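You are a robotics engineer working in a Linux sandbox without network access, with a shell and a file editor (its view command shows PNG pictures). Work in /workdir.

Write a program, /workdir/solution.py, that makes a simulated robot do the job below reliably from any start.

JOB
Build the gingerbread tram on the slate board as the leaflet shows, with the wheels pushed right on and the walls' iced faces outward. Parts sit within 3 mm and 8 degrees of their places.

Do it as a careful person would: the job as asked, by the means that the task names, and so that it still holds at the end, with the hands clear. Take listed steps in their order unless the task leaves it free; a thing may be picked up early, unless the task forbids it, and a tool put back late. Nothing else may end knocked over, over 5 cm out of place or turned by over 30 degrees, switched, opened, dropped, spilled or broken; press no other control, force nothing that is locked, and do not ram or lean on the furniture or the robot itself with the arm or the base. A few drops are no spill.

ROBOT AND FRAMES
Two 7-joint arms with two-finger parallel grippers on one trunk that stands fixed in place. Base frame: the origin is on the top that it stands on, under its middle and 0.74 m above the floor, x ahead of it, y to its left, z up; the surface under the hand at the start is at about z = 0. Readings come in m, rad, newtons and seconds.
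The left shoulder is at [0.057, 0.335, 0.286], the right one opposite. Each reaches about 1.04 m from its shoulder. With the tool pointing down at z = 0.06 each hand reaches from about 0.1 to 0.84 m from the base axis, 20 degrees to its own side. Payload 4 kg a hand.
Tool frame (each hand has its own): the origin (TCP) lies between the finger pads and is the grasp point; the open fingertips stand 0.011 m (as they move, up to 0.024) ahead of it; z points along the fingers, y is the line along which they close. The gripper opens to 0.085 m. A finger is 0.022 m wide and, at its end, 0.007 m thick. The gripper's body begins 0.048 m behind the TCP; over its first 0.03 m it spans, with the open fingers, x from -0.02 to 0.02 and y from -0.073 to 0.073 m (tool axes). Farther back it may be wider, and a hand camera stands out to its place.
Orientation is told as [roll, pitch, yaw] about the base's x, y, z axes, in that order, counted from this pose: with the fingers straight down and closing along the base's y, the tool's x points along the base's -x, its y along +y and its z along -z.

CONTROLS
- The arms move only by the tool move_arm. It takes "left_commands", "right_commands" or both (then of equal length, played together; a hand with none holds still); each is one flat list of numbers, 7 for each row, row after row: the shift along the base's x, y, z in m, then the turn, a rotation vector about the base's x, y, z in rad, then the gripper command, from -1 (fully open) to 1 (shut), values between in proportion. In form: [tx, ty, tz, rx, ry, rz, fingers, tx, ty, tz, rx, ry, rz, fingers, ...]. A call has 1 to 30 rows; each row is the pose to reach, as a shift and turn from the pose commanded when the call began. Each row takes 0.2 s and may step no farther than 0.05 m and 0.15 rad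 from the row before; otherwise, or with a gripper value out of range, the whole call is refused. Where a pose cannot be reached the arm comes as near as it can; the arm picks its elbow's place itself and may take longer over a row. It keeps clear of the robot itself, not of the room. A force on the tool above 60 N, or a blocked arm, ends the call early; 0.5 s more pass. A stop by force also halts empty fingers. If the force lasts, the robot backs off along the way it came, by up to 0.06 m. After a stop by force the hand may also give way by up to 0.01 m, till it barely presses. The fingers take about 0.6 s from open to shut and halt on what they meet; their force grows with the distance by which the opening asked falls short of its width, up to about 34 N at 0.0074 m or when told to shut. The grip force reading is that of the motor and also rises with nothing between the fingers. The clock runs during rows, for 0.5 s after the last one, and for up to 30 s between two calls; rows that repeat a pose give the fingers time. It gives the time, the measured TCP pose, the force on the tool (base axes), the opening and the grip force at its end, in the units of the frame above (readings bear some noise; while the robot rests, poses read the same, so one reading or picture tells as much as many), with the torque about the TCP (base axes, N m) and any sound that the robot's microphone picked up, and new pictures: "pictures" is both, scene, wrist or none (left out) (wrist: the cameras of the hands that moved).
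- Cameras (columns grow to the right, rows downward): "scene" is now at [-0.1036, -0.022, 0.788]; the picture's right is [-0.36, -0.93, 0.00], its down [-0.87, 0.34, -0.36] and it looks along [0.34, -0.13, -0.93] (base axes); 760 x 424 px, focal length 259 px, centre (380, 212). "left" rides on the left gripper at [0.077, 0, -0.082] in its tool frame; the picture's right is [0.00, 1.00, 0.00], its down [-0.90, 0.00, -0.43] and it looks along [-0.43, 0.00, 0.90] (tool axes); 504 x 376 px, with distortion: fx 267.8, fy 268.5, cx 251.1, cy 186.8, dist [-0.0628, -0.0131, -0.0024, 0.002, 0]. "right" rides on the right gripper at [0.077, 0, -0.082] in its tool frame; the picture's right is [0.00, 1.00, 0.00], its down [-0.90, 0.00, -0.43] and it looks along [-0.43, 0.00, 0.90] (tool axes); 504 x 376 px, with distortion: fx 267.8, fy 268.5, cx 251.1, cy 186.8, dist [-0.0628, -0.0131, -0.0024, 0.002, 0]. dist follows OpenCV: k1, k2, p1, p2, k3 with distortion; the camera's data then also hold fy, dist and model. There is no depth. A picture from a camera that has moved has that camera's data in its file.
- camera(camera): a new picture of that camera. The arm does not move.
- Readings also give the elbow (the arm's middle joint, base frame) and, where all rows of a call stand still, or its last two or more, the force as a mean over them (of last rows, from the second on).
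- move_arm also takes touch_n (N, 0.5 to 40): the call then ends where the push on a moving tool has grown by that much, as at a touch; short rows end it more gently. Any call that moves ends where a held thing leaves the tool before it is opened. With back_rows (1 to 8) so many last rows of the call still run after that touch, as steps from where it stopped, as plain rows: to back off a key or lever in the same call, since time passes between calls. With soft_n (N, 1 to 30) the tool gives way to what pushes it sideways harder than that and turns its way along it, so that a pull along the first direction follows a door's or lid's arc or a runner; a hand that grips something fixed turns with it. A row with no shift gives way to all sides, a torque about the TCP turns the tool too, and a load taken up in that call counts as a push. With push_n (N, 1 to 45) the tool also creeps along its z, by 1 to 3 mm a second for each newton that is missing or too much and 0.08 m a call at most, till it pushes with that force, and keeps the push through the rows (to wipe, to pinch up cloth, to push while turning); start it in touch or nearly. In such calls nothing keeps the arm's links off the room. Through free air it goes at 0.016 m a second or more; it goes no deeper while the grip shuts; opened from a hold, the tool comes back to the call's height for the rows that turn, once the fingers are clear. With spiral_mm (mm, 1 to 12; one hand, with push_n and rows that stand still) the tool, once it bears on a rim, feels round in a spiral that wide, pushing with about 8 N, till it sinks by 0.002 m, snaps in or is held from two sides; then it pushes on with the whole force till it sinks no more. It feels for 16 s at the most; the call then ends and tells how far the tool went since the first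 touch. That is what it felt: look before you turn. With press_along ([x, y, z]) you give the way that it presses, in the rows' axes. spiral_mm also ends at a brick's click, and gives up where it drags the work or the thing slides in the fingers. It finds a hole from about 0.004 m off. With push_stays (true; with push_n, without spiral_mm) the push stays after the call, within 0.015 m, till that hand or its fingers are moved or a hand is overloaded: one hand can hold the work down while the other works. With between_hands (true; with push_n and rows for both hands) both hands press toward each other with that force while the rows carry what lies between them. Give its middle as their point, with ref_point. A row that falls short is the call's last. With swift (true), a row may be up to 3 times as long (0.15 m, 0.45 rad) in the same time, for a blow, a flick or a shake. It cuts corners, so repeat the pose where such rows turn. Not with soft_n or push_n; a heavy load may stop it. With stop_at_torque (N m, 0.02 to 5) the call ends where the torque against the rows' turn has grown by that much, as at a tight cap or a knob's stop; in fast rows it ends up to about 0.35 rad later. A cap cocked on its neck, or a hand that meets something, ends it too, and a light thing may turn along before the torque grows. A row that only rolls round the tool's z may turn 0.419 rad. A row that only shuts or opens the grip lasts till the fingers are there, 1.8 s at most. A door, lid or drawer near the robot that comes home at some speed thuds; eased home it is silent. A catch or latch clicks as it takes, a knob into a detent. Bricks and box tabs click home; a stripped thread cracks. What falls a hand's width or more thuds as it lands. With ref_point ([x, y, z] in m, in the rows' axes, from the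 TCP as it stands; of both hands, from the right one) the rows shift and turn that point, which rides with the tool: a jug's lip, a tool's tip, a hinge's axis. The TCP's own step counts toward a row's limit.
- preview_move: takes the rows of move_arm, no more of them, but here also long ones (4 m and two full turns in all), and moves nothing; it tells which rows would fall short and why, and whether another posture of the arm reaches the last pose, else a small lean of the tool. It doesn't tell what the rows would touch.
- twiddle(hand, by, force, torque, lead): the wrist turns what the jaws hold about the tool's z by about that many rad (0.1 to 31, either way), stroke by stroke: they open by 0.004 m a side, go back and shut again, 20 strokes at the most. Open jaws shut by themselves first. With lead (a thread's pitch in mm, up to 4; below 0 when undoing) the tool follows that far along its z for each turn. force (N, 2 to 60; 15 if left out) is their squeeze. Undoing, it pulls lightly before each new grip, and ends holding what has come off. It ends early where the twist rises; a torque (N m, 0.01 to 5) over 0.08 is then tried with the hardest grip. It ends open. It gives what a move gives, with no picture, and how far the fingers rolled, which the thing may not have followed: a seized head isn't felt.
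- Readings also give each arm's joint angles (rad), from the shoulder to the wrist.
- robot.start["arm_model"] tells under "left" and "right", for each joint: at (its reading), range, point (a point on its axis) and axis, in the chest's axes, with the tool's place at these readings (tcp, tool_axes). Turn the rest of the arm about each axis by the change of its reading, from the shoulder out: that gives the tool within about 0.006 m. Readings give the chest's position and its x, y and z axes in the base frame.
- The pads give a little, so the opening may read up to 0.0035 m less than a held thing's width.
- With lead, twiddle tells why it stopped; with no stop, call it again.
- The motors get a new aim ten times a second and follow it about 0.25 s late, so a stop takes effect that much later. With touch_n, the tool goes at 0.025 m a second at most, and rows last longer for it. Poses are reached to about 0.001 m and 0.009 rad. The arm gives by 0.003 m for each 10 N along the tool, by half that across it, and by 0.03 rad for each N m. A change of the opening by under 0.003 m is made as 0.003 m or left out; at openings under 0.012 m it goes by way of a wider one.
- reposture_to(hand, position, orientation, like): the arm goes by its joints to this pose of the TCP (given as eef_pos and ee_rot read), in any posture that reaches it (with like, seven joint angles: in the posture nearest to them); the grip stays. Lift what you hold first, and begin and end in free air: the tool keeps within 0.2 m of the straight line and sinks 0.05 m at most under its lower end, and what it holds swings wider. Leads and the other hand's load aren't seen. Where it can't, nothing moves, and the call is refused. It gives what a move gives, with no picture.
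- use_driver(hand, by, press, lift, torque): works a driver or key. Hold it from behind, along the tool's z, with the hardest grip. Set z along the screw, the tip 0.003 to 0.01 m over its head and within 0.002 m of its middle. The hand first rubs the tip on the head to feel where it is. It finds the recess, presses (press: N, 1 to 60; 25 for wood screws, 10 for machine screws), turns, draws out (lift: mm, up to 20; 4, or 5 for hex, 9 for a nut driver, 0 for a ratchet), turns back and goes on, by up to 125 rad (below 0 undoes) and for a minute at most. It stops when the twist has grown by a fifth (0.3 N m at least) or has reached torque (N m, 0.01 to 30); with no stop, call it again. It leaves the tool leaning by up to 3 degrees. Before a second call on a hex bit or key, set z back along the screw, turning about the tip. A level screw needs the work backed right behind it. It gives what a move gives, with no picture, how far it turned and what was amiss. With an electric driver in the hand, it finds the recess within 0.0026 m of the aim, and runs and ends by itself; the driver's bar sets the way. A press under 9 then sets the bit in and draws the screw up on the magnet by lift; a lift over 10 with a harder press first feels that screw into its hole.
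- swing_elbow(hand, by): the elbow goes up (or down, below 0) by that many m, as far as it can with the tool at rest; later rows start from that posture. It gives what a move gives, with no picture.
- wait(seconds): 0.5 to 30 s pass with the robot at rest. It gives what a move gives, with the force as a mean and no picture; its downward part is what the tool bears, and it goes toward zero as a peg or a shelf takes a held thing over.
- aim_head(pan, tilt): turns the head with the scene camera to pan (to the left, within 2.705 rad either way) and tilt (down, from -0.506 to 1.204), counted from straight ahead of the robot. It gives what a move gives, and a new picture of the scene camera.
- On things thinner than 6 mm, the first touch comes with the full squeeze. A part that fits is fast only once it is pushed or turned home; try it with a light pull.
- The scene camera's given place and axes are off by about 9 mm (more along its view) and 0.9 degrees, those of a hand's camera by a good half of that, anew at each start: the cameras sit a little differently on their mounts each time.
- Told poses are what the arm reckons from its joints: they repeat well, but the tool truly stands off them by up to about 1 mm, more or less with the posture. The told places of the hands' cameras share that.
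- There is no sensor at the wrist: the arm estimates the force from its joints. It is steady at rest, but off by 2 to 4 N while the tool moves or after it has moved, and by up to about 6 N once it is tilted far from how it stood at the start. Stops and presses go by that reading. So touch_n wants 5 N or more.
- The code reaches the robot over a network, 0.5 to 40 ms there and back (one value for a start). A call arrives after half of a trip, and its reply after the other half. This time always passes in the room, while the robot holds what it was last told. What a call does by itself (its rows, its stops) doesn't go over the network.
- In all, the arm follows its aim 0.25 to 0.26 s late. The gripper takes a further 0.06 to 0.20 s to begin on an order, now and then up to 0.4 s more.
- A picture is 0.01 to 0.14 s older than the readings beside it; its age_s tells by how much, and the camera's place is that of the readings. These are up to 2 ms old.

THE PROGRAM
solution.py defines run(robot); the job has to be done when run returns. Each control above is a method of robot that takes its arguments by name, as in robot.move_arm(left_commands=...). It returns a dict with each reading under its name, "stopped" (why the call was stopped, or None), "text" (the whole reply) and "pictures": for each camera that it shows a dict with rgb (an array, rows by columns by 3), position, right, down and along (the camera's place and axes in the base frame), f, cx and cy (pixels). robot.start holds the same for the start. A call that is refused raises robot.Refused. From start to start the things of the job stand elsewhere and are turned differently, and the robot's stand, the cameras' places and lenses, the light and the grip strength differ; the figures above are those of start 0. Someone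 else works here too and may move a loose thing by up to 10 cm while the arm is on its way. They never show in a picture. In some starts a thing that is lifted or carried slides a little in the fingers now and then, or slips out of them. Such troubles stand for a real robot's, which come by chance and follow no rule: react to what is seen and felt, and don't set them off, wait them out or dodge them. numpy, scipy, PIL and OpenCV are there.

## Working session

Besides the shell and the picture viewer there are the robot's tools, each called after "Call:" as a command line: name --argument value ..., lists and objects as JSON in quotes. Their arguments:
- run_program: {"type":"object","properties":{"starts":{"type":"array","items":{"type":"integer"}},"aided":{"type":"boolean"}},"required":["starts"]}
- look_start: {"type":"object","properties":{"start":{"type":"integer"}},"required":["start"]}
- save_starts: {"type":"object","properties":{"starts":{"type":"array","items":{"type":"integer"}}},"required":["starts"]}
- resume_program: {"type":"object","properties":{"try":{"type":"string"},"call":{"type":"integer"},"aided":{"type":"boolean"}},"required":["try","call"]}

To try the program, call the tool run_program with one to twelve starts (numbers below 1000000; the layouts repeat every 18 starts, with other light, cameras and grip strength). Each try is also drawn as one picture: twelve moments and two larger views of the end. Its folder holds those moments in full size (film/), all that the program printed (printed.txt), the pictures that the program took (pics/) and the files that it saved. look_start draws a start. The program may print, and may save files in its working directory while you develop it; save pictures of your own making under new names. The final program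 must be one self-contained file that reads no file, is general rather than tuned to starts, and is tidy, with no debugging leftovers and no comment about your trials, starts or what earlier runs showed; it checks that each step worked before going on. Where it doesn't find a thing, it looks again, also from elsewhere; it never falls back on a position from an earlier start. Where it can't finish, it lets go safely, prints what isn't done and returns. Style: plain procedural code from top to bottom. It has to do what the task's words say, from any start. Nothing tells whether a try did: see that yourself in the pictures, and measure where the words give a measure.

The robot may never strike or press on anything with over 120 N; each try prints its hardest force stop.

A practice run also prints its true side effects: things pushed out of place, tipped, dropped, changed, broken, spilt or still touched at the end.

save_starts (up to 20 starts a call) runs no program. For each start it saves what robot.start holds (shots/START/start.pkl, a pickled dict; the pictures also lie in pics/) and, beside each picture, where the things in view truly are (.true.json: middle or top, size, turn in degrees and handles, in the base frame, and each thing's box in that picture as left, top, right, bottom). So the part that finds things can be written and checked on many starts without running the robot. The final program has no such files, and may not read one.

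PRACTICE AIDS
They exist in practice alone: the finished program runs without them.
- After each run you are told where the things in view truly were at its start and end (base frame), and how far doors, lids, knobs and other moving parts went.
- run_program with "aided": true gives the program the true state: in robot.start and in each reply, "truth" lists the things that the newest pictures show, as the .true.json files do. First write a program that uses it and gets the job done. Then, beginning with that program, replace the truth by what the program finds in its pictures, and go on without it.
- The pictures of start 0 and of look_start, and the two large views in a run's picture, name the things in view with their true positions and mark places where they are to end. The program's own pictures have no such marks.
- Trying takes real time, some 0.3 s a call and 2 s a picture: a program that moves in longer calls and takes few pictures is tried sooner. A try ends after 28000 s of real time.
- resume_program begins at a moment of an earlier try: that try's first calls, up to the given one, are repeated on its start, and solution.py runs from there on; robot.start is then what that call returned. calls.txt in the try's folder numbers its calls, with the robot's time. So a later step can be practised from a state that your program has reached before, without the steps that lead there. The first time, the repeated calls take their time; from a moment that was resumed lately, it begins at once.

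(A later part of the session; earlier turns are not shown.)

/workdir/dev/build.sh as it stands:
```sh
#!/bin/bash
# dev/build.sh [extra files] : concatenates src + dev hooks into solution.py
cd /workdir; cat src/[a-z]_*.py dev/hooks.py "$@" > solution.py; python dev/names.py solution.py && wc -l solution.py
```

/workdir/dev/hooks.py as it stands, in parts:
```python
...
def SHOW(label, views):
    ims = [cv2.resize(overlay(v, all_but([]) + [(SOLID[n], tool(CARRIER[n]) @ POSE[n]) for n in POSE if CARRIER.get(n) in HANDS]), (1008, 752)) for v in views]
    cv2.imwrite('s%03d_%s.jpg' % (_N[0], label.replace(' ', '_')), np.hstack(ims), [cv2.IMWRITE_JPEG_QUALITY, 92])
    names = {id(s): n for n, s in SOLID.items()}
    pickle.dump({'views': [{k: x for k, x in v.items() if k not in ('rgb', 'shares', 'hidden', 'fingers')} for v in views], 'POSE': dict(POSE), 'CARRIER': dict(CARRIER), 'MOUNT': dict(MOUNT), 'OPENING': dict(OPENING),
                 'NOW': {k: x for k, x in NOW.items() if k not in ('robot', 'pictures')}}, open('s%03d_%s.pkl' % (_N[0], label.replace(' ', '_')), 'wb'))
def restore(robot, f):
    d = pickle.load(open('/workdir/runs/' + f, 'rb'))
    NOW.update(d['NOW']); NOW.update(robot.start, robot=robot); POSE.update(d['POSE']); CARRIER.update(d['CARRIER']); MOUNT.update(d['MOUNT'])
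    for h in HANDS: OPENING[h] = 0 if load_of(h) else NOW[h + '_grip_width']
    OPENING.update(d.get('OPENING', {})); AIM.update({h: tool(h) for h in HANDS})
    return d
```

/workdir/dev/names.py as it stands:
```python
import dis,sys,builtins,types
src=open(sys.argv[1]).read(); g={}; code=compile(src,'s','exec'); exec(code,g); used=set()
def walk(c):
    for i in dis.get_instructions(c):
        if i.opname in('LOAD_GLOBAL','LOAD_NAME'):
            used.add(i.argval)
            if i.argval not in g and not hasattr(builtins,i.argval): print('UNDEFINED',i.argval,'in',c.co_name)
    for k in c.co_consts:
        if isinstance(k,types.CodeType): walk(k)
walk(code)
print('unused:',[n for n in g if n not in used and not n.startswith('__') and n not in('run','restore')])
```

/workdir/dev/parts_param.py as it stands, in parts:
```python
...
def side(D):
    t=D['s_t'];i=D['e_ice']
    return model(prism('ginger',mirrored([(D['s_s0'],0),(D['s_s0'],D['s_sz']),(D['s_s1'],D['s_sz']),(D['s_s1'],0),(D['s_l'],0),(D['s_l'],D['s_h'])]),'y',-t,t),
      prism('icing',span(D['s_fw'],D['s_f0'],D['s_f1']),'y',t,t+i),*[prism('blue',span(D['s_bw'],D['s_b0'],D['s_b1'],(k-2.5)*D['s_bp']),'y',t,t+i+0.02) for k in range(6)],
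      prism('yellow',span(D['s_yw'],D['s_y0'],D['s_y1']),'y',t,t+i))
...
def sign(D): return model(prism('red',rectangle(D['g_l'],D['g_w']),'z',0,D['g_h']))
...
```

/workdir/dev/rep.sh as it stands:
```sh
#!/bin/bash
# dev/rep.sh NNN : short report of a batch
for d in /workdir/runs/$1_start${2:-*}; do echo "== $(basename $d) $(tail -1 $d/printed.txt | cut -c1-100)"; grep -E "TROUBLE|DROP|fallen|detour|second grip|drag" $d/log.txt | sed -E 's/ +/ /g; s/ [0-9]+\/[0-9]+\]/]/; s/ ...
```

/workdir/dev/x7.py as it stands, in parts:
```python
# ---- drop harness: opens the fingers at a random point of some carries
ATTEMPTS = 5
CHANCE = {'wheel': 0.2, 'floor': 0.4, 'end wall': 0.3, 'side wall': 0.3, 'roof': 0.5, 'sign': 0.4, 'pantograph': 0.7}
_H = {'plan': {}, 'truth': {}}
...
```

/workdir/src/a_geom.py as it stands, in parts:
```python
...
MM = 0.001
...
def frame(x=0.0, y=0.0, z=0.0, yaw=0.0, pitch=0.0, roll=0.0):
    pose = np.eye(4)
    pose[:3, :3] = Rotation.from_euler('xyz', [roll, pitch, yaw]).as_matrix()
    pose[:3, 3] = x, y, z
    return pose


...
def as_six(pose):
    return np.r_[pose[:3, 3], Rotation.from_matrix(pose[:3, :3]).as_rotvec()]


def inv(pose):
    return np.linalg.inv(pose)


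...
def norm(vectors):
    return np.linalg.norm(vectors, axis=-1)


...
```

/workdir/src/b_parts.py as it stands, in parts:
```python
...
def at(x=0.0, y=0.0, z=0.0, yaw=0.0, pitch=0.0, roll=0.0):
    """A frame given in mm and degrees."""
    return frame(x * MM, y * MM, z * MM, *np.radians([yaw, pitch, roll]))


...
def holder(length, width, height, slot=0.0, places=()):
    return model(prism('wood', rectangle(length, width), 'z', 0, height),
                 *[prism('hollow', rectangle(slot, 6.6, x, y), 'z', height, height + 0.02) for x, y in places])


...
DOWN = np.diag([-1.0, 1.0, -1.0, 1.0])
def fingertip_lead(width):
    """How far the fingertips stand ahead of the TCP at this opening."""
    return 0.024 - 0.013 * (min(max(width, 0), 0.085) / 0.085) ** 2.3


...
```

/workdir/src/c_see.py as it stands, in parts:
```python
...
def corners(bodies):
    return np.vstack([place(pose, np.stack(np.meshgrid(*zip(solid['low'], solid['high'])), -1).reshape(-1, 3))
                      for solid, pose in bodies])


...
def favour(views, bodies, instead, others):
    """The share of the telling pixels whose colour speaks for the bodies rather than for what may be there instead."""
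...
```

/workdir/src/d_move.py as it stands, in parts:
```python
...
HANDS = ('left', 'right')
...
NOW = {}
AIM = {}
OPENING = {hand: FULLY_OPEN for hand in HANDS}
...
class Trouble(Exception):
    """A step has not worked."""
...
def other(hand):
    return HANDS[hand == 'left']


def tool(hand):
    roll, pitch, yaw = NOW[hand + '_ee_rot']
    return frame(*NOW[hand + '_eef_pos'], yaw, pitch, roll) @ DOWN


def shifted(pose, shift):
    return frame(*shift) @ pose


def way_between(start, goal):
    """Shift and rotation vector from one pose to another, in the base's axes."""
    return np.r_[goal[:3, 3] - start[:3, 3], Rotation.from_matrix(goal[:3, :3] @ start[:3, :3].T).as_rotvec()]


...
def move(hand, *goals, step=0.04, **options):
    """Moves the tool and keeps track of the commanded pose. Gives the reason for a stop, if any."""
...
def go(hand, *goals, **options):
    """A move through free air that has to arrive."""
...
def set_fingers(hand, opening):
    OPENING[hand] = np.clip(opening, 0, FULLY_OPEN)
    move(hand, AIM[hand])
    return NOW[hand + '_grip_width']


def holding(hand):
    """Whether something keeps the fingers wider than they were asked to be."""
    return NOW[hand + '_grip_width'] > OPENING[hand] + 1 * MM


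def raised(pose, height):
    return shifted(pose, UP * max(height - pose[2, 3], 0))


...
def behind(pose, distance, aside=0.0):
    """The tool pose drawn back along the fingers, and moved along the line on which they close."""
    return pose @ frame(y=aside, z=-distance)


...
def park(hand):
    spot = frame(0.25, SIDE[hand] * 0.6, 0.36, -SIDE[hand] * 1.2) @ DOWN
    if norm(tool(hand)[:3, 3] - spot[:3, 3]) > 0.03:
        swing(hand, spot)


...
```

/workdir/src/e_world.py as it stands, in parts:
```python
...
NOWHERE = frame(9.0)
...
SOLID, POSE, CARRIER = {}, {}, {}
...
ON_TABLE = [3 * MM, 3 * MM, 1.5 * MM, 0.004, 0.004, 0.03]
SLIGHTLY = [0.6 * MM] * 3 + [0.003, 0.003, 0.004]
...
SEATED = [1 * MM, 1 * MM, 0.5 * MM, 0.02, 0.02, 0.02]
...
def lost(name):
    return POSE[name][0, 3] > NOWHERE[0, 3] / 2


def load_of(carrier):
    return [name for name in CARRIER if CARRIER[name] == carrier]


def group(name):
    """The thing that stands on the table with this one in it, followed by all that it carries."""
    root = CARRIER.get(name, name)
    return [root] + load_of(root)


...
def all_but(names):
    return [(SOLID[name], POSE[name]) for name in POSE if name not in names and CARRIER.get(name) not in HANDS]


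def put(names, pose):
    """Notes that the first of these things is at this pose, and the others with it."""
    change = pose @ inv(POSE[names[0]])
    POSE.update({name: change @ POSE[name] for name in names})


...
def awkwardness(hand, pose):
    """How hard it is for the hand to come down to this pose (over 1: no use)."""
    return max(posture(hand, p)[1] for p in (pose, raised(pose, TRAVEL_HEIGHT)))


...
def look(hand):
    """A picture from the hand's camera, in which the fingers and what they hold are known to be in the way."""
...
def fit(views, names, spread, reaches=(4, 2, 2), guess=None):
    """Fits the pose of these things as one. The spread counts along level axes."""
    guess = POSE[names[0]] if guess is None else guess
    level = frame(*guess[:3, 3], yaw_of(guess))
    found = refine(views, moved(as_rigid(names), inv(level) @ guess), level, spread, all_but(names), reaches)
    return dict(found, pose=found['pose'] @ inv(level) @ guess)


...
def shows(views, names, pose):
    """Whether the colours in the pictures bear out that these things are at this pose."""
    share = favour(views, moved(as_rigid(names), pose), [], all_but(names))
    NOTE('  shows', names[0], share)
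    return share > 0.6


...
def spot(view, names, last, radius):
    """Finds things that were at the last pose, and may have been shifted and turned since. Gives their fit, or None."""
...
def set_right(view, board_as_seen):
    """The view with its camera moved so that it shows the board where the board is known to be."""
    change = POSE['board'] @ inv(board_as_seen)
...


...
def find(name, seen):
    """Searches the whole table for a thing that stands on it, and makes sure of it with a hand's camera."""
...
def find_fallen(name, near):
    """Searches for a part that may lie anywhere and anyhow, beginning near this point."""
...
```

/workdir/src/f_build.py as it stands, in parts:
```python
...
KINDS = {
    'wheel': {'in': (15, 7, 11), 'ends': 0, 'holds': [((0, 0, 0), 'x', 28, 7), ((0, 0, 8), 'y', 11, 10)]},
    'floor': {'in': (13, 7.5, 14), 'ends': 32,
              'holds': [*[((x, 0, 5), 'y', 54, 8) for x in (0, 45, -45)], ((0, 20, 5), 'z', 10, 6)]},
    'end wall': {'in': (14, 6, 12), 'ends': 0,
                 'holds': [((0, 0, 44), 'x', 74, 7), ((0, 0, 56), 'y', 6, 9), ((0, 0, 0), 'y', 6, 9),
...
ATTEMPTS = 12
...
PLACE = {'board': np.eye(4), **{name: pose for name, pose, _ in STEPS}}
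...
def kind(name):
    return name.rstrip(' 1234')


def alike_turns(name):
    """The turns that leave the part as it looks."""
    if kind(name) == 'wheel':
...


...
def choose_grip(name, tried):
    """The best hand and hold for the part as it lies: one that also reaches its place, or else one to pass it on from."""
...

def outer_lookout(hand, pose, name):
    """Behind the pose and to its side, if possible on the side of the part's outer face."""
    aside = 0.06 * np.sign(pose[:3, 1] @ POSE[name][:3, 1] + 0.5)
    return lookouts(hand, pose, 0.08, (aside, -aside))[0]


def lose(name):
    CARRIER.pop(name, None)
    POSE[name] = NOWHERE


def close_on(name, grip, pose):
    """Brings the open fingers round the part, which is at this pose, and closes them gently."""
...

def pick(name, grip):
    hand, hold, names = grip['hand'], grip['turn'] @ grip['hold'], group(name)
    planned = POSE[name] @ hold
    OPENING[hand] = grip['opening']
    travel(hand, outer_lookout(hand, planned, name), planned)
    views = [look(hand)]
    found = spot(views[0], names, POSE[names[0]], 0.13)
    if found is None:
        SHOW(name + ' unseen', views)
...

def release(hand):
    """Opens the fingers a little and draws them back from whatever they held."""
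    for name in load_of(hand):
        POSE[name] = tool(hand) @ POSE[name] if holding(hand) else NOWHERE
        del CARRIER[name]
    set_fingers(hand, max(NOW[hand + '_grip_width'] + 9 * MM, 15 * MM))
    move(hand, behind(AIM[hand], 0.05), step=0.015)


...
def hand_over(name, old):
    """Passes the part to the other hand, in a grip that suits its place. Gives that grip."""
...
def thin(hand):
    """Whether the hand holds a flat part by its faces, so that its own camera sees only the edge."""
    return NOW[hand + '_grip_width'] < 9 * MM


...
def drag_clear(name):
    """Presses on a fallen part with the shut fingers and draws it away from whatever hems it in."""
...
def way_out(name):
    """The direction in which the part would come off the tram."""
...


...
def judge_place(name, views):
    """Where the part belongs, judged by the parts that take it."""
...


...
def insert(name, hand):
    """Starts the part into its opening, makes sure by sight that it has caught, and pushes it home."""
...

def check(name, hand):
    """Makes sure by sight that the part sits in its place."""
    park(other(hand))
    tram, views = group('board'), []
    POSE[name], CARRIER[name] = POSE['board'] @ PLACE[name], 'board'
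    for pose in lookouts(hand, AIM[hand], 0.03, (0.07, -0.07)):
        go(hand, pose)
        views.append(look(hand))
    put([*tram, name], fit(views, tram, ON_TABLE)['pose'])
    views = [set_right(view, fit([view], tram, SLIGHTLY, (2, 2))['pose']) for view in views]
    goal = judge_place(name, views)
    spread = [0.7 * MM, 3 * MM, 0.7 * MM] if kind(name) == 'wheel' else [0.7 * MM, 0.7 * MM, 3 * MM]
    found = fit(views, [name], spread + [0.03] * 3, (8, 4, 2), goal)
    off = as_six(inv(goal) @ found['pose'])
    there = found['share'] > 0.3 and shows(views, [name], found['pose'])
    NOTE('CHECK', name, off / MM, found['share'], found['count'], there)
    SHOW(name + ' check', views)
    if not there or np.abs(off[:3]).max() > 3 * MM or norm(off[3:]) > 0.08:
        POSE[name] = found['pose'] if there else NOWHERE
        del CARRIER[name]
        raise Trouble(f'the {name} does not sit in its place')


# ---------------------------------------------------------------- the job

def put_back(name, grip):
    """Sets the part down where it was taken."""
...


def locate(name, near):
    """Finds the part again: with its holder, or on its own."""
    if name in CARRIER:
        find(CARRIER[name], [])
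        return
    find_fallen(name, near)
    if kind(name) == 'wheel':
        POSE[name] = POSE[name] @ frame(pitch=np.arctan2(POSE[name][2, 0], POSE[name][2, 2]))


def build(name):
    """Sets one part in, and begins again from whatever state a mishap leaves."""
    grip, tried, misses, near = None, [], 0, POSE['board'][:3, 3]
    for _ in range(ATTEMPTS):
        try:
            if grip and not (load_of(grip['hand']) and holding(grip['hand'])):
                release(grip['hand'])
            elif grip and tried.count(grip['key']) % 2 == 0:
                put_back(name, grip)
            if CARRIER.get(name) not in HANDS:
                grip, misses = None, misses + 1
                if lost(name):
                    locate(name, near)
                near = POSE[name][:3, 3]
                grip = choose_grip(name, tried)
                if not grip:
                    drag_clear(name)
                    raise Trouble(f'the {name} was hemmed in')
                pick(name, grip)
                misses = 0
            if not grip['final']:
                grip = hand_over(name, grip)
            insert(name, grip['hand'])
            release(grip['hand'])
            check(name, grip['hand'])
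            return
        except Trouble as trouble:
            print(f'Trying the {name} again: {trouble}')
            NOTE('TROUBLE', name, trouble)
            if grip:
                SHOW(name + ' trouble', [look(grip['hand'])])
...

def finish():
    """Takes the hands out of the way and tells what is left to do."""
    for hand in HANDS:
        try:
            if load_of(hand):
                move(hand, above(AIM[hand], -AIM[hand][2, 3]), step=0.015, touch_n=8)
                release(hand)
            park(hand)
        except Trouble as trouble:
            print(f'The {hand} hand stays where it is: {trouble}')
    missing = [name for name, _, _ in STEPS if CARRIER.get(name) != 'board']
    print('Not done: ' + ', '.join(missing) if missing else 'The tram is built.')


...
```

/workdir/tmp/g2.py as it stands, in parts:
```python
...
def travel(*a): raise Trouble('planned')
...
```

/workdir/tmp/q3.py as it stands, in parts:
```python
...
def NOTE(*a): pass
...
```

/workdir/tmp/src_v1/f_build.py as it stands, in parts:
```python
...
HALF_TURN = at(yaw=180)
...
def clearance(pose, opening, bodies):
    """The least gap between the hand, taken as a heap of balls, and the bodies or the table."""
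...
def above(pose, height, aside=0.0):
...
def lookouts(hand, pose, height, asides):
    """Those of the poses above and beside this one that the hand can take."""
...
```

```bash
cd /workdir && cp -r src tmp/src_036 && python - <<'EOF'
p='src/f_build.py'; s=open(p).read()

old=s[s.index("def pick(name, grip):"):s.index("def release(hand):")]
new='''def measure(name, hand, hold, hover):
    """Finds the part anew from beside and above it, as someone may have moved it or its holder."""
    names, planned = group(name), POSE[name] @ hold
    aside = 0.06 * np.sign(planned[:3, 1] @ POSE[name][:3, 1] + 0.5)
    travel(hand, lookouts(hand, planned, 0.08, (aside, -aside))[0], planned)
    views = [look(hand)]
    found = spot(views[0], names, POSE[names[0]], 0.13)
    if found is None:
        SHOW(name + ' unseen', views)
        put(names, NOWHERE)
        raise Trouble(f'the {names[0]} is not where it was seen')
    put(names, found['pose'])
    change = way_between(planned, POSE[name] @ hold)
    if norm(change[:3]) > 10 * MM or norm(change[3:]) > 0.15:
        raise Trouble(f'the {names[0]} has been moved')
    turned = POSE[name] @ HALF_TURN
    if 'wall holder' in names[0] and favour(views, [(SOLID[name], turned)], [(SOLID[name], POSE[name])], all_but([name])) > 0.5:
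        POSE[name] = turned
        raise Trouble(f'the {name} has its iced face the other way')

    go(hand, behind(POSE[name] @ hold, max(hover, 0.07)), behind(POSE[name] @ hold, hover))
    views.append(look(hand))
    if fit(views[1:], names, ON_TABLE)['share'] < 0.4:
        SHOW(name + ' gone', views)
        raise Trouble(f'the {names[0]} has been moved')
    put(names, fit(views, names, ON_TABLE)['pose'])
    found = fit(views, [name], SEATED)
    NOTE('part', name, as_six(inv(POSE[name]) @ found['pose']) / MM, found['share'], found['count'], 'z', POSE[names[0]][2, 3] / MM)
    if found['share'] < 0.5:
        SHOW(name + ' unclear', views)
        lose(name)
        raise Trouble(f'the {name} is not as expected')
    POSE[name] = found['pose']
    SHOW(name + ' pick', views)


def pick(name, grip, just_seen):
    """Takes the part and lifts it. One that has just been seen from all round needs only a glance."""
    hand, hold = grip['hand'], grip['turn'] @ grip['hold']
    hover = fingertip_lead(grip['opening']) + 8 * MM - corners([(SOLID[name], inv(hold))])[:, 2].min()
    OPENING[hand] = grip['opening']
    if just_seen:
        travel(hand, behind(POSE[name] @ hold, max(hover, 0.07)), POSE[name] @ hold)
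        go(hand, behind(POSE[name] @ hold, hover))
        found = fit([look(hand)], [name], SEATED, (6, 3, 2))
        NOTE('glance', name, as_six(inv(POSE[name]) @ found['pose']) / MM, found['share'], found['count'])
        if found['share'] > 0.6:
            POSE[name] = found['pose']
    else:
        measure(name, hand, hold, hover)
    grip['from'] = POSE[name] @ grip['turn']
    go(hand, behind(POSE[name] @ hold, hover))
    close_on(name, grip, grip['from'])
    go(hand, above(AIM[hand], 0.025), step=0.004)


'''
s=s.replace(old,new)
old=s[s.index("def outer_lookout("):s.index("def lose(name):")]
s=s.replace(old,'')
s=s.replace('''    """Whether the hand holds a flat part by its faces, so that its own camera sees only the edge."""
    return NOW[hand + '_grip_width'] < 9 * MM''','''    """Whether the hand holds a part by its faces, so that its own camera sees only a narrow side."""
    return NOW[hand + '_grip_width'] < 20 * MM''')

old=s[s.index("def check(name, hand):"):s.index("# ---------------------------------------------------------------- the job")]
new='''def off_place(name, pose, goal):
    """How far the part at this pose stands proud, and how far astray it is otherwise; a turn of 7 degrees counts as 3 mm."""
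    way = min((way_between(goal, pose @ turn) for turn in alike_turns(name)), key=lambda way: norm(way[3:]))
    return way[:3] @ way_out(name), max(norm(np.cross(way[:3], way_out(name))), 0.025 * norm(way[3:]))


def check(name, hand):
    """Measures by sight how far off its place the part is: infinitely far, if it isn't seen there."""
    park(other(hand))
    tram, views = group('board'), []
    for pose in lookouts(hand, AIM[hand], 0.03, (0.07, -0.07)):
        go(hand, pose)
        views.append(look(hand))
    found = fit(views, tram, ON_TABLE)
    if found['share'] < 0.5:
        put(tram, NOWHERE)
        return np.inf
    put(tram, found['pose'])
    views = [set_right(view, fit([view], tram, SLIGHTLY, (2, 2))['pose']) for view in views]
    goal = judge_place(name, views)
    spread = [0.7 * MM, 3 * MM, 0.7 * MM] if kind(name) == 'wheel' else [0.7 * MM, 0.7 * MM, 3 * MM]
    found = fit(views, [name], spread + [0.03] * 3, (8, 4, 2), goal)
    there = found['share'] > 0.3 and shows(views, [name], found['pose'])
    NOTE('CHECK', name, as_six(inv(goal) @ found['pose']) / MM, found['share'], found['count'], there)
    SHOW(name + ' check', views)
    return max(off_place(name, found['pose'], goal)) if there else np.inf


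def press(name):
    """Pushes a part that stands proud home with the fingertips, as pulling it off could take others along. Gives the hand."""
    def cost(option):
        hand, pose = option
        camera_inside = pose[:3, 0] @ end[:3, 1] < 0
        return awkwardness(hand, pose) + 0.3 * camera_inside + 9 * (clearance(pose, opening, all_but([name])) < 0)

    touch, _, force = np.multiply(KINDS[kind(name)]['in'], (MM, MM, 1))
    opening, end = 12 * MM, POSE['board'] @ PLACE[name]
    tips = at(0, 15.6, -4.6, roll=-25) if kind(name) == 'wheel' else frame(z=SOLID[name]['high'][2])
    poses = [end @ tips @ at(yaw=yaw) @ behind(DOWN, fingertip_lead(opening)) for yaw in (90, -90)]
    hand, pose = min(itertools.product(HANDS, poses), key=cost)
    start = shifted(pose, way_out(name) * (touch + 8 * MM))
    OPENING[hand] = opening
    travel(hand, start, pose)
    move(hand, shifted(pose, way_out(name) * -2.5 * MM), step=0.001, touch_n=force)
    NOTE('PRESS', name, hand, (tool(hand) - pose)[:3, 3] @ way_out(name) / MM, NOW[hand + '_ft_force'])
    go(hand, start, raised(start, pose[2, 3] + 0.06), step=0.01)
    set_fingers(hand, 0.05)
    return hand


def is_home(name):
    """Whether a part that had to be searched for sits in its place after all, or does so once it is pressed."""
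    proud, astray = off_place(name, POSE[name], POSE['board'] @ PLACE[name])
    NOTE('is home', name, proud / MM, astray / MM)
    if max(abs(proud), astray) < 2 * MM:
        return True
    return astray < 3 * MM and -3 * MM < proud < (KINDS[kind(name)]['in'][0] - 1) * MM and check(name, press(name)) < 3 * MM


'''
s=s.replace(old,new)

old=s[s.index("def locate(name, near):"):s.index("def finish():")]
new='''def locate(name, near):
    """Finds the board and the part again if they are lost. True if the part had to be searched for on its own."""
    if lost('board'):
        find('board', [])
    if lost(name) and name in CARRIER:
        find(CARRIER[name], [])
    if not lost(name):
        return False
    find_fallen(name, near)
    if kind(name) == 'wheel':
        POSE[name] = POSE[name] @ frame(pitch=np.arctan2(POSE[name][2, 0], POSE[name][2, 2]))
    return True


def build(name):
    """Sets one part in, and begins again from whatever state a mishap leaves."""
    grip, tried, misses, near = None, [], 0, POSE['board'][:3, 3]
    for _ in range(ATTEMPTS):
        try:
            if grip and not (load_of(grip['hand']) and holding(grip['hand'])):
                release(grip['hand'])
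            elif grip and tried.count(grip['key']) % 2 == 0:
                put_back(name, grip)
            if CARRIER.get(name) not in HANDS:
                grip, misses = None, misses + 1
                just_seen = locate(name, near)
                near = POSE[name][:3, 3]
                if just_seen and is_home(name):
                    break
                grip = choose_grip(name, tried)
                if not grip:
                    drag_clear(name)
                    raise Trouble(f'the {name} was hemmed in')
                pick(name, grip, just_seen)
                misses = 0
            if not grip['final']:
                grip = hand_over(name, grip)
            insert(name, grip['hand'])
            release(grip['hand'])
            fault = check(name, grip['hand'])
            if 2 * MM < fault < np.inf:
                fault = check(name, press(name))
            if fault < 3 * MM:
                break
            lose(name)
            raise Trouble(f'the {name} does not sit in its place')
        except Trouble as trouble:
            print(f'Trying the {name} again: {trouble}')
            NOTE('TROUBLE', name, trouble)
            if grip:
                SHOW(name + ' trouble', [look(grip['hand'])])
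                tried.append(grip['key'])
                near = tool(grip['hand'])[:3, 3]
            if misses and misses % 3 == 0 and CARRIER.get(name) not in HANDS:
                lose(name)
            elif not grip:
                put(group(name), NOWHERE)
    else:
        if CARRIER.get(name) in HANDS:
            put_back(name, grip)
        raise Trouble(f'the {name} could not be set in')
    POSE[name], CARRIER[name] = POSE['board'] @ PLACE[name], 'board'


'''
s=s.replace(old,new)
open(p,'w').write(s)
EOF
dev/build.sh; grep -n "" runs/036_start13/calls.txt | sed -n 680,690p | cut -c1-160;  grep -n "" runs/036_start10/calls.txt | sed -n 745,751p | cut -c1-160; cat dev/x6.py | head -20
```

```text
unused: []
1766 solution.py
680:680 1386.0 s move_arm
681:681 1387.5 s move_arm
682:682 1389.0 s move_arm
683:683 1390.2 s move_arm
684:684 1390.2 s camera
685:685 1391.7 s move_arm
686:686 1391.7 s camera
687:687 1394.0 s camera
688:688 1395.2 s move_arm
689:689 1396.8 s move_arm
690:690 1402.3 s reposture_to
745:745 1531.8 s reposture_to
746:746 1531.8 s preview_move
747:747 1532.9 s move_arm
748:748 1532.9 s camera
749:749 1533.4 s camera
750:750 1534.6 s move_arm
751:751 1536.1 s move_arm

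def run(robot):
    NOW.update(robot.start, robot=robot)
    AIM.update({hand: tool(hand) for hand in HANDS})
    for label, M in (('V', frame(0.42, 0, 0.3) @ at(roll=45)), ('level giver', frame(0.42, 0, 0.25))):
        # wheel frame M: taker = right, from +z; giver = left along -y
        T = M @ at(0, -8.3, -6.7, 90) @ DOWN @ frame(z=-fingertip_lead(0.028))
        best = None
        for flip in (90, -90):
            G = M @ at(roll=-90) @ at(0, 0, -4.3, flip - 90) @ DOWN @ frame(z=-fingertip_lead(0.028))
            NOTE(label, flip, 'giver', posture('left', G), G[:3, :3].T, 'taker', posture('right', T), T[:3, :3].T)
            if best is None or posture('left', G)[1] < posture('left', best)[1]: best = G
        G = best
        OPENING.update(left=0.028, right=0.038)
        try:
            for hand, goal in (('left', G @ frame(z=-0.1)), ('right', T @ frame(z=-0.1))):
                set_fingers(hand, OPENING[hand])
                r = call('reposture_to', hand=hand, position=goal[:3, 3].tolist(), like=posture(hand, goal)[0].tolist(), orientation=Rotation.from_matrix((goal @ DOWN)[:3, :3]).as_euler('xyz').tolist())
                AIM[hand] = goal
                NOTE(hand, r, way_between(tool(hand), goal) / MM)
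```

```bash
cd /workdir && cat > dev/x8.py <<'EOF'

def run(robot):
    a = robot.start['left_eef_pos'][1], robot.start['right_eef_pos'][1]
    f, name, hand = ('036_start13/s686_sign_1_check.pkl', 'sign 1', 'right') if abs(a[1]) < 0.3 else ('036_start10/s749_sign_2_check.pkl', 'sign 2', 'left')
    restore(robot, f)
    del CARRIER[name]
    NOTE('fault', check(name, press(name)) / MM)
    POSE[name], CARRIER[name] = POSE['board'] @ PLACE[name], 'board'
    finish()
EOF
dev/build.sh dev/x8.py; sed -n 739,743p runs/036_start10/calls.txt
```

```text
unused: []
1775 solution.py
739 1519.5 s move_arm
740 1520.7 s move_arm
741 1520.7 s camera
742 1521.8 s camera
743 1523.0 s move_arm
```

Call:
resume_program --try "036_start13" --call 686

```text
start 13: the program ran to its end; ended at 1426 s after 13 calls; force stops 0; side effects: none; picture: runs/037_start13/film.png
truly, at the start (base frame, m): slate board middle [0.306, -0.071, 0.03], turned -82.0 degrees; chocolate wheel middle [0.253, 0.209, 0.02], turned -106.0 degrees; chocolate wheel middle [0.301, 0.195, 0.02], turned -106.0 degrees; chocolate wheel middle [0.234, 0.141, 0.02], turned -106.0 degrees; chocolate wheel middle [0.282, 0.128, 0.02], turned -106.0 degrees; gingerbread floor middle [0.306, -0.326, 0.012], turned 27.0 degrees; gingerbread end wall middle [0.476, 0.248, 0.053], turned -115.0 degrees; gingerbread end wall middle [0.426, 0.139, 0.053], turned -115.0 degrees; gingerbread side wall middle [0.478, -0.34, 0.036], turned -87.0 degrees; gingerbread side wall middle [0.53, -0.337, 0.036], turned -87.0 degrees; gingerbread roof middle [0.491, -0.126, 0.01], turned 90.0 degrees; marzipan sign middle [0.495, -0.002, 0.009], turned -174.0 degrees; chocolate pantograph middle [0.341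, 0.296, 0.033], turned -62.0 degrees; biscuit holder middle [0.451, 0.193, 0.011], turned -115.0 degrees; biscuit holder middle [0.267, 0.168, 0.006], turned -106.0 degrees; biscuit holder middle [0.341, 0.296, 0.01], turned -62.0 degrees
truly, at the end (base frame, m): slate board middle [0.303, -0.07, 0.03], turned -81.0 degrees; chocolate wheel middle [0.37, -0.228, 0.014], turned 98.0 degrees; gingerbread floor middle [0.303, -0.07, 0.058], turned 100.0 degrees; gingerbread end wall middle [0.292, -0.002, 0.087], turned -171.0 degrees; gingerbread end wall middle [0.22, -0.213, 0.01], turned -12.0 degrees; gingerbread side wall middle [0.281, -0.074, 0.086], turned -80.0 degrees; gingerbread side wall middle [0.326, -0.067, 0.086], turned 100.0 degrees; gingerbread roof middle [0.304, -0.072, 0.126], turned 100.0 degrees; marzipan sign middle [0.083, -0.019, 0.009], turned 101.0 degrees; marzipan sign middle [0.144, 0.054, 0.008], turned -40.0 degrees; chocolate pantograph middle [0.341, 0.296, 0.033], turned -62.0 degrees
Not done: sign 2, pantograph
```

Call:
resume_program --try "036_start10" --call 741

```text
start 10: the program ran to its end; ended at 1545 s after 10 calls; force stops 0; side effects: none; picture: runs/038_start10/film.png
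truly, at the start (base frame, m): slate board middle [0.39, -0.17, 0.03], turned -67.0 degrees; chocolate wheel middle [0.151, 0.072, 0.02], turned -89.0 degrees; chocolate wheel middle [0.201, 0.073, 0.02], turned -89.0 degrees; chocolate wheel middle [0.152, 0.002, 0.02], turned -89.0 degrees; chocolate wheel middle [0.202, 0.003, 0.02], turned -89.0 degrees; gingerbread end wall middle [0.414, 0.201, 0.053], turned -82.0 degrees; gingerbread end wall middle [0.432, 0.082, 0.053], turned -82.0 degrees; gingerbread side wall middle [0.47, -0.414, 0.036], turned -93.0 degrees; gingerbread side wall middle [0.521, -0.417, 0.036], turned -93.0 degrees; gingerbread roof middle [0.321, -0.387, 0.01], turned 178.0 degrees; marzipan sign middle [0.113, -0.26, 0.009], turned -36.0 degrees; marzipan sign middle [0.094, -0.044, 0.009], turned -57.0 degrees; chocolate pantograph middle [0.305, 0.213, 0.033], turned -99.0 degrees; biscuit holder middle [0.496, -0.416, 0.01], turned -93.0 degrees; biscuit holder middle [0.423, 0.142, 0.011], turned -82.0 degrees; leaflet middle [0.659, -0.162, 0.133], turned -89.0 degrees
truly, at the end (base frame, m): slate board middle [0.39, -0.169, 0.03], turned -68.0 degrees; chocolate wheel middle [0.292, -0.167, 0.006], turned -173.0 degrees; chocolate wheel middle [0.384, -0.206, 0.03], turned 112.0 degrees; gingerbread floor middle [0.39, -0.169, 0.058], turned -68.0 degrees; gingerbread end wall middle [0.364, -0.105, 0.087], turned -158.0 degrees; gingerbread end wall middle [0.418, -0.234, 0.087], turned 22.0 degrees; gingerbread side wall middle [0.37, -0.178, 0.086], turned -68.0 degrees; gingerbread side wall middle [0.412, -0.16, 0.086], turned 113.0 degrees; gingerbread roof middle [0.391, -0.169, 0.126], turned 112.0 degrees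; marzipan sign middle [0.364, -0.105, 0.131], turned 22.0 degrees; marzipan sign middle [0.418, -0.234, 0.131], turned -158.0 degrees; chocolate pantograph middle [0.305, 0.213, 0.033], turned -99.0 degrees
Not done: pantograph
```

```bash
cd /workdir && cat runs/038_start10/log.txt runs/037_start13/log.txt | sed -E 's/ +/ /g' | cut -c1-150
```

```text
[5 1533/746] PRESS sign 2 left -0.380 [1.9, 1.9, 4.0]
[9 1538/750] place [ 390.47 -169.66 0.4 ] [ 0. 0.02 0.1 -1.32 1.3 1.75] 0.945 311
[9 1538/751] shows sign 2 0.909
[9 1538/751] CHECK sign 2 [-0.05 0.16 -0.07 -7.52 10.08 -7.93] 0.741 60 True
[9 1538/751] fault 0.372
[6 1411/654] PRESS sign 1 left -2.470 [-0.6, -0.9, 1.5]
[12 1418/659] place [303.35 -70.04 0.18] [-1.21 -0.1 0.12 -0.08 0.09 4.53] 0.967 607
[12 1418/659] CHECK sign 1 [ 0.12 -1.15 9.98 29.07 2.22 1.9 ] 0.132 20 False
[12 1418/659] fault inf
```

```bash
cd /workdir && cat >> dev/x7.py <<'EOF'
_push7 = push
def push(hand, home, out, distance, force):
    name = load_of(hand)[0]
    if distance < 0 and _H['rng'].random() < SHORT:
        NOTE('DROP short', name)
        _push7(hand, home, out, min(5 * MM, (tool(hand) - home)[:3, 3] @ out), force)
        return 0
    return _push7(hand, home, out, distance, force)
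SHORT = 0.3
EOF
sed -i 's/^ATTEMPTS = 5/ATTEMPTS = 7/' dev/x7.py; sed -i 's/TROUBLE|DROP|fallen|detour|second grip|drag/TROUBLE|DROP|fallen|second grip|drag|PRESS|is home|glance/' dev/rep.sh; dev/build.sh dev/x7.py
```

```text
unused: []
1808 solution.py
```

Call:
run_program --starts '[1,13,3]'

```text
start 1: the program ran to its end; ended at 1254 s after 606 calls; force stops 0; side effects: none; picture: runs/039_start1/film.png
truly, at the start (base frame, m): slate board middle [0.379, 0.061, 0.03], turned -88.0 degrees; chocolate wheel middle [0.177, 0.246, 0.02], turned -103.0 degrees; chocolate wheel middle [0.226, 0.235, 0.02], turned -103.0 degrees; chocolate wheel middle [0.161, 0.178, 0.02], turned -103.0 degrees; chocolate wheel middle [0.21, 0.167, 0.02], turned -103.0 degrees; gingerbread floor middle [0.11, -0.084, 0.012], turned -80.0 degrees; gingerbread end wall middle [0.428, 0.363, 0.053], turned -104.0 degrees; gingerbread end wall middle [0.399, 0.246, 0.053], turned -104.0 degrees; gingerbread side wall middle [0.463, -0.245, 0.036], turned -77.0 degrees; gingerbread side wall middle [0.514, -0.233, 0.036], turned -77.0 degrees; gingerbread roof middle [0.31, -0.245, 0.01], turned -155.0 degrees; marzipan sign middle [0.277, -0.003, 0.009], turned -68.0 degrees; marzipan sign middle [0.197, 0.087, 0.009], turned -179.0 degrees; chocolate pantograph middle [0.232, 0.364, 0.033], turned -115.0 degrees; biscuit holder middle [0.488, -0.239, 0.01], turned -77.0 degrees; biscuit holder middle [0.414, 0.305, 0.011], turned -104.0 degrees
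truly, at the end (base frame, m): slate board middle [0.379, 0.061, 0.03], turned -88.0 degrees; gingerbread floor middle [0.378, 0.06, 0.058], turned 92.0 degrees; gingerbread end wall middle [0.376, 0.13, 0.087], turned -179.0 degrees; gingerbread end wall middle [0.38, -0.01, 0.087], turned 2.0 degrees; gingerbread side wall middle [0.44, 0.018, 0.017], turned -93.0 degrees; gingerbread side wall middle [0.513, -0.233, 0.036], turned -77.0 degrees; gingerbread roof middle [0.31, -0.245, 0.01], turned -155.0 degrees; marzipan sign middle [0.277, -0.003, 0.009], turned -68.0 degrees; marzipan sign middle [0.197, 0.087, 0.009], turned -179.0 degrees; chocolate pantograph middle [0.232, 0.364, 0.033], turned -115.0 degrees; biscuit holder middle [0.232, 0.364, 0.01], turned -115.0 degrees
Trying the wheel 3 again: the held thing left the tool (harness)
Trying the wheel 4 again: the held thing left the tool (harness)
Trying the side wall 1 again: the held thing left the tool (harness)
Trying the side wall 1 again: the side wall 1 was hemmed in
Trying the side wall 1 again: the side wall 1 was hemmed in
Trying the side wall 1 again: the side wall 1 was hemmed in
Trying the side wall 1 again: the side wall 1 was hemmed in
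Trying the side wall 1 again: the side wall 1 was hemmed in
Trying the side wall 1 again: the side wall 1 was hemmed in
Stopping: the side wall 1 could not be set in
Not done: side wall 1, side wall 2, roof, sign 1, sign 2, pantograph

start 13: the program ran to its end; ended at 1860 s after 914 calls; force stops 0; side effects: none; picture: runs/039_start13/film.png
truly, at the start (base frame, m): slate board middle [0.306, -0.071, 0.03], turned -82.0 degrees; chocolate wheel middle [0.253, 0.209, 0.02], turned -106.0 degrees; chocolate wheel middle [0.301, 0.195, 0.02], turned -106.0 degrees; chocolate wheel middle [0.234, 0.141, 0.02], turned -106.0 degrees; chocolate wheel middle [0.282, 0.128, 0.02], turned -106.0 degrees; gingerbread floor middle [0.306, -0.326, 0.012], turned 27.0 degrees; gingerbread end wall middle [0.476, 0.248, 0.053], turned -115.0 degrees; gingerbread end wall middle [0.426, 0.139, 0.053], turned -115.0 degrees; gingerbread side wall middle [0.478, -0.34, 0.036], turned -87.0 degrees; gingerbread side wall middle [0.53, -0.337, 0.036], turned -87.0 degrees; gingerbread roof middle [0.491, -0.126, 0.01], turned 90.0 degrees; marzipan sign middle [0.495, -0.002, 0.009], turned -174.0 degrees; chocolate pantograph middle [0.341, 0.296, 0.033], turned -62.0 degrees; biscuit holder middle [0.451, 0.193, 0.011], turned -115.0 degrees; biscuit holder middle [0.267, 0.168, 0.006], turned -106.0 degrees; biscuit holder middle [0.341, 0.296, 0.01], turned -62.0 degrees
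truly, at the end (base frame, m): slate board middle [0.304, -0.07, 0.03], turned -81.0 degrees; chocolate wheel middle [0.28, -0.042, 0.03], turned 99.0 degrees; chocolate wheel middle [0.29, -0.105, 0.031], turned 99.0 degrees; gingerbread floor middle [0.304, -0.071, 0.058], turned 99.0 degrees; gingerbread end wall middle [0.293, -0.002, 0.087], turned -171.0 degrees; gingerbread end wall middle [0.316, -0.14, 0.087], turned 9.0 degrees; gingerbread side wall middle [0.282, -0.075, 0.086], turned -81.0 degrees; gingerbread side wall middle [0.327, -0.068, 0.086], turned 99.0 degrees; gingerbread roof middle [0.305, -0.072, 0.126], turned 99.0 degrees; marzipan sign middle [0.294, -0.003, 0.131], turned 9.0 degrees; marzipan sign middle [0.316, -0.14, 0.131], turned 9.0 degrees; chocolate pantograph middle [0.417, -0.332, 0.023], turned 97.0 degrees
Trying the wheel 4 again: the held thing left the tool (harness)
Trying the end wall 2 again: the held thing left the tool (harness)
Trying the sign 1 again: there is no way to get at the sign 1
Trying the sign 1 again: the held thing left the tool (harness)
Trying the pantograph again: the pantograph has slipped out of the fingers
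Trying the pantograph again: the pantograph has slipped out of the fingers
Trying the pantograph again: the fingers have missed the pantograph
Trying the pantograph again: the pantograph has been moved
Trying the pantograph again: the pantograph has been moved
Trying the pantograph again: the fingers have missed the pantograph
Trying the pantograph again: the pantograph has been moved
Stopping: the pantograph could not be set in
Not done: pantograph

start 3: the program ran to its end; ended at 1523 s after 701 calls; force stops 0; side effects: none; picture: runs/039_start3/film.png
truly, at the start (base frame, m): slate board middle [0.273, -0.032, 0.03], turned -113.0 degrees; chocolate wheel middle [0.235, 0.229, 0.02], turned -96.0 degrees; chocolate wheel middle [0.285, 0.223, 0.02], turned -96.0 degrees; chocolate wheel middle [0.228, 0.159, 0.02], turned -96.0 degrees; chocolate wheel middle [0.278, 0.154, 0.02], turned -96.0 degrees; gingerbread floor middle [0.447, -0.064, 0.012], turned -100.0 degrees; gingerbread end wall middle [0.414, 0.345, 0.053], turned -110.0 degrees; gingerbread end wall middle [0.372, 0.232, 0.053], turned -110.0 degrees; gingerbread side wall middle [0.379, -0.328, 0.036], turned -94.0 degrees; gingerbread side wall middle [0.431, -0.331, 0.036], turned -94.0 degrees; gingerbread roof middle [0.222, -0.314, 0.01], turned -176.0 degrees; marzipan sign middle [0.133, 0.125, 0.009], turned -136.0 degrees; marzipan sign middle [0.069, -0.121, 0.009], turned -48.0 degrees; chocolate pantograph middle [0.151, 0.237, 0.033], turned -89.0 degrees; biscuit holder middle [0.405, -0.329, 0.01], turned -94.0 degrees; biscuit holder middle [0.393, 0.288, 0.011], turned -110.0 degrees
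truly, at the end (base frame, m): slate board middle [0.273, -0.032, 0.03], turned -113.0 degrees; gingerbread floor middle [0.272, -0.031, 0.058], turned -113.0 degrees; gingerbread end wall middle [0.299, 0.034, 0.087], turned 157.0 degrees; gingerbread end wall middle [0.245, -0.095, 0.087], turned -23.0 degrees; gingerbread side wall middle [0.251, -0.022, 0.086], turned -113.0 degrees; gingerbread side wall middle [0.294, -0.04, 0.086], turned 67.0 degrees; gingerbread roof middle [0.272, -0.03, 0.126], turned -113.0 degrees; marzipan sign middle [0.299, 0.034, 0.131], turned 158.0 degrees; marzipan sign middle [0.245, -0.095, 0.131], turned 158.0 degrees; chocolate pantograph middle [0.272, -0.03, 0.149], turned 67.0 degrees
Trying the floor again: the held thing left the tool (harness)
Trying the floor again: the floor was hemmed in
Trying the floor again: the floor was hemmed in
Trying the sign 2 again: the held thing left the tool (harness)
Trying the sign 2 again: stopped (left hand): the held thing left the tool; the commanded pose is now the measured one
The tram is built.
```

```bash
cd /workdir && dev/rep.sh 039 "*" 60 | cut -c1-140; ls runs/039_start1/*fallen.jpg runs/039_start13/*panto*.jpg runs/039_start3/*fallen.jpg | sed 's/runs\///' | tr '\n' ' '
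```

```text
== 039_start1 Not done: side wall 1, side wall 2, roof, sign 1, sign 2, pantograph
[79] DROP short wheel 1
[91] PRESS wheel 1 right -0.654 [-4.9, -2.9, -0.7]
[141] DROP wheel 3 move_arm [217.7 165.4 48.2] board [107.55 158.91 47.93]
[141] TROUBLE wheel 3 the held thing left the tool (harness)
[166] fallen wheel 3 (0.83, 98) [210.81 168.45 19.64] up [0.71 0.01 0.7 ]
[166] is home wheel 3 -185.410 143.302
[172] glance wheel 3 [-0.14 0.14 -0.13 17.94 1.45 2.62] 0.908 79
[215] DROP wheel 4 move_arm [427.5 8.9 98.6] board [-53.49 -47.62 98.11]
[215] TROUBLE wheel 4 the held thing left the tool (harness)
[245] fallen wheel 4 (0.86, 118) [419.69 25.99 28.01] up [-0.5 0.01 0.87]
[245] is home wheel 4 20.375 68.190
[252] glance wheel 4 [ 0.58 0.36 0.04 -31.36 -1.26 -2.14] 0.786 77
[336] DROP short end wall 1
[397] DROP side wall 1 move_arm [412.4 61.5 228.5] board [ 0.53 -33.5 228.26]
[397] TROUBLE side wall 1 the held thing left the tool (harness)
[426] fallen side wall 1 (0.76, 633) [441.26 17.44 16.97] up [ 0. -1. 0.03]
[426] is home side wall 1 -39.933 123.778
[426] drag side wall 1 left 0.135 [-2.86 0.14 3.11] [33.72 -9.39 -0. ] 0.000
[435] TROUBLE side wall 1 the side wall 1 was hemmed in
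[459] fallen side wall 1 (0.78, 586) [441.19 17.55 17.27] up [-0. -1. -0.]
[459] is home side wall 1 -38.747 123.703
[459] drag side wall 1 right 0.166 [-2.95 0.16 3.02] [33.75 -9.28 -0. ] 0.000
[469] TROUBLE side wall 1 the side wall 1 was hemmed in
[494] fallen side wall 1 (0.78, 587) [441.09 17.47 17.16] up [-0. -1. 0.]
[494] is home side wall 1 -38.989 123.645
[494] drag side wall 1 right 0.167 [-2.94 0.16 3.04] [33.73 -9.36 -0. ] 0.000
[504] TROUBLE side wall 1 the side wall 1 was hemmed in
[529] fallen side wall 1 (0.78, 586) [441.17 17.35 16.91] up [ 0. -1. -0.]
[529] is home side wall 1 -39.025 123.764
[529] drag side wall 1 left 0.141 [-2.96 0.15 3.02] [33.7 -9.44 -0. ] 0.000
[538] TROUBLE side wall 1 the side wall 1 was hemmed in
[562] fallen side wall 1 (0.79, 597) [441.21 17.44 17.15] up [ 0. -1. 0.]
[562] is home side wall 1 -38.897 123.760
[562] drag side wall 1 left 0.140 [-2.95 0.16 3.03] [33.73 -9.35 -0. ] 0.000
[571] TROUBLE side wall 1 the side wall 1 was hemmed in
[595] fallen side wall 1 (0.77, 579) [441.28 17.36 16.87] up [ 0. -1. -0.]
[595] is home side wall 1 -39.144 123.851
[595] drag side wall 1 left 0.140 [-2.95 0.15 3.02] [33.71 -9.41 -0. ] 0.000
[604] TROUBLE side wall 1 the side wall 1 was hemmed in
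== 039_start13 Not done: pantograph
[96] DROP short wheel 1
[108] PRESS wheel 1 right -0.639 [-6.4, 2.4, 0.5]
[194] DROP wheel 4 move_arm [ 360.1 -115.1 132.6] board [-52.23 -47.99 132.78]
[194] TROUBLE wheel 4 the held thing left the tool (harness)
[224] fallen wheel 4 (0.91, 275) [ 431.93 -104.41 6.32] up [ 0.01 -1. 0. ]
[224] is home wheel 4 100.546 88.096
[230] glance wheel 4 [ 0.07 -0.2 0.74 -7.37 -0.01 -13.66] 0.926 150
[236] second grip ('left', 0, 2, 0, 8.3, 180) 1.144 1.104
[330] DROP short end wall 1
[355] DROP end wall 2 move_arm [ 230.4 -151.4 207.9] board [-69.28 85.61 208.11]
[355] TROUBLE end wall 2 the held thing left the tool (harness)
[376] fallen end wall 2 (0.81, 429) [ 125.63 -177.57 36.79] up [-1. 0.01 -0. ]
[376] is home end wall 2 -18.964 162.166
[382] glance end wall 2 [-0.13 -0.48 0.14 1.5 3.25 -6.07] 0.972 141
[388] second grip ('right', 0, 0, 0, 0, 180) 0.661 1.046
[414] DROP short end wall 2
[529] TROUBLE sign 1 there is no way to get at the sign 1
[566] fallen sign 1 (0.23, 32) [490.81 557.52 7.04] up [-0.01 -0.97 0.26]
[579] fallen sign 1 (0.11, 26) [531.76 563.89 15.32] up [ 0.07 -0.09 -0.99]
[609] fallen sign 1 (0.99, 123) [ 83.14 -18.52 7.88] up [-0.03 -0. 1. ]
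[609] is home sign 1 -123.667 210.921
[615] glance sign 1 [ 1.25 -0.57 0.68 8.05 -22.73 -6.78] 0.989 177
[627] DROP sign 1 move_arm [207.5 2.1 212.1] board [ 88.17 83.8 212.72]
[627] TROUBLE sign 1 the held thing left the tool (harness)
[653] fallen sign 1 (0.92, 187) [207.43 -2.42 8.99] up [-0.01 -0.03 1. ]
[653] is home sign 1 -121.368 85.610
[660] glance sign 1 [ 0.16 -1. 0.4 23.99 13.94 5.47] 0.862 81
[737] TROUBLE pantograph the pantograph has slipped out of the fingers
[766] fallen pantograph (0.65, 256) [393.95 -89.07 20.5 ] up [-0.85 -0.01 0.53]
[766] is home pantograph -122.532 89.122
[772] glance pantograph [ 0.15 -0.19 -0.51 9.5 21.04 -4.79] 0.659 87
[778] second grip ('left', 0, 1, 0, -8.3, 180) 1.098 1.037
[795] TROUBLE pantograph the pantograph has slipped out of the fingers
[840] fallen pantograph (0.64, 285) [ 417.67 -332.61 26.37] up [ 0.75 0. -0.66]
[840] is home pantograph -98.776 294.641
[846] glance pantograph [ 0.06 -0.06 0.12 -30.42 0.58 23.4 ] 0.246 15
[849] TROUBLE pantograph the fingers have missed the pantograph
[857] TROUBLE pantograph the pantograph has been moved
[865] TROUBLE pantograph the pantograph has been moved
[894] fallen pantograph (0.59, 223) [ 417.78 -333.08 26.36] up [-0.76 0.01 -0.65]
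[894] is home pantograph -98.889 295.255
[900] glance pantograph [ 0.13 1.23 0.03 27.15 3.33 -36.73] 0.407 33
[903] TROUBLE pantograph the fingers have missed the pantograph
[911] TROUBLE pantograph the pantograph has been moved
== 039_start3 The tram is built.
[196] DROP floor move_arm [194.2 0.2 202.1] board [ -0.91 85.34 201.69]
[196] TROUBLE floor the held thing left the tool (harness)
[220] fallen floor (0.94, 1411) [180.99 6.22 12.17] up [-0. 0.01 1. ]
[220] is home floor -46.262 99.247
[220] drag floor right -0.087 [-4.28 2.02 17.64] [-32.63 12.66 0. ] 0.000
[230] TROUBLE floor the floor was hemmed in
[252] fallen floor (0.92, 1213) [181.61 5.97 13.01] up [-0. 0.01 1. ]
[252] is home floor -45.414 98.584
[252] drag floor left -0.144 [ 3.83 -1.9 17.76] [-32.59 12.76 0. ] 0.000
[262] TROUBLE floor the floor was hemmed in
[280] fallen floor (0.96, 1107) [150. 18.01 12.38] up [-0. 0. 1.]
[280] is home floor -46.123 132.488
[286] glance floor [ 0.16 0.17 -0.13 -4.16 -1.69 -1.26] 0.935 505
[482] DROP short roof
[515] DROP short sign 1
[540] DROP sign 2 move_arm [161.5 -78.5 216.1] board [-87.96 84.94 213.93]
[540] TROUBLE sign 2 the held thing left the tool (harness)
[566] fallen sign 2 (0.96, 210) [163.06 -74.3 9.25] up [-0.01 -0.02 1. ]
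[566] is home sign 2 -123.854 85.296
[572] glance sign 2 [-0.11 0.06 0.13 19.33 15.2 5.95] 0.922 94
[578] TROUBLE sign 2 stopped (left hand): the held thing left the tool; the commanded pose is now the measured one
[604] fallen sign 2 (0.87, 354) [158.69 -85.86 7.56] up [-0.03 1. -0.04]
[604] is home sign 2 -116.300 80.373
[610] glance sign 2 [ 0.39 0.1 -0.39 -1.53 0.56 13.21] 0.825 226
[616] second grip ('right', 1, 0, 0, 0, 0) 1.853 1.036
[693] DROP short pantograph
039_start1/s166_wheel_3_fallen.jpg 039_start1/s245_wheel_4_fallen.jpg 039_start1/s426_side_wall_1_fallen.jpg 039_start1/s459_side_wall_1_fallen.jpg 039_start1/s494_side_wall_1_fallen.jpg 039_start1/s529_side_wall_1_fallen.jpg 039_start1/s562_side_wall_1_fallen.jpg 039_start1/s595_side_wall_1_fallen.jpg 039_start13/s728_pantograph_pick.jpg 039_start13/s738_pantograph_trouble.jpg 039_start13/s766_pantograph_close.jpg 039_start13/s766_pantograph_fallen.jpg 039_start13/s786_pantograph_meet.jpg 039_start13/s796_pantograph_trouble.jpg 039_start13/s825_pantograph_close.jpg 039_start13/s840_pantograph_close.jpg 039_start13/s840_pantograph_fallen.jpg 039_start13/s850_pantograph_trouble.jpg 039_start13/s858_pantograph_trouble.jpg 039_start13/s866_pantograph_trouble.jpg 039_start13/s894_pantograph_close.jpg 039_start13/s894_pantograph_fallen.jpg 039_start13/s904_pantograph_trouble.jpg 039_start13/s912_pantograph_trouble.jpg 039_start3/s220_floor_fallen.jpg 039_start3/s252_floor_fallen.jpg 039_start3/s280_floor_fallen.jpg 039_start3/s566_sign_2_fallen.jpg 039_start3/s604_sign_2_fallen.jpg 
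```

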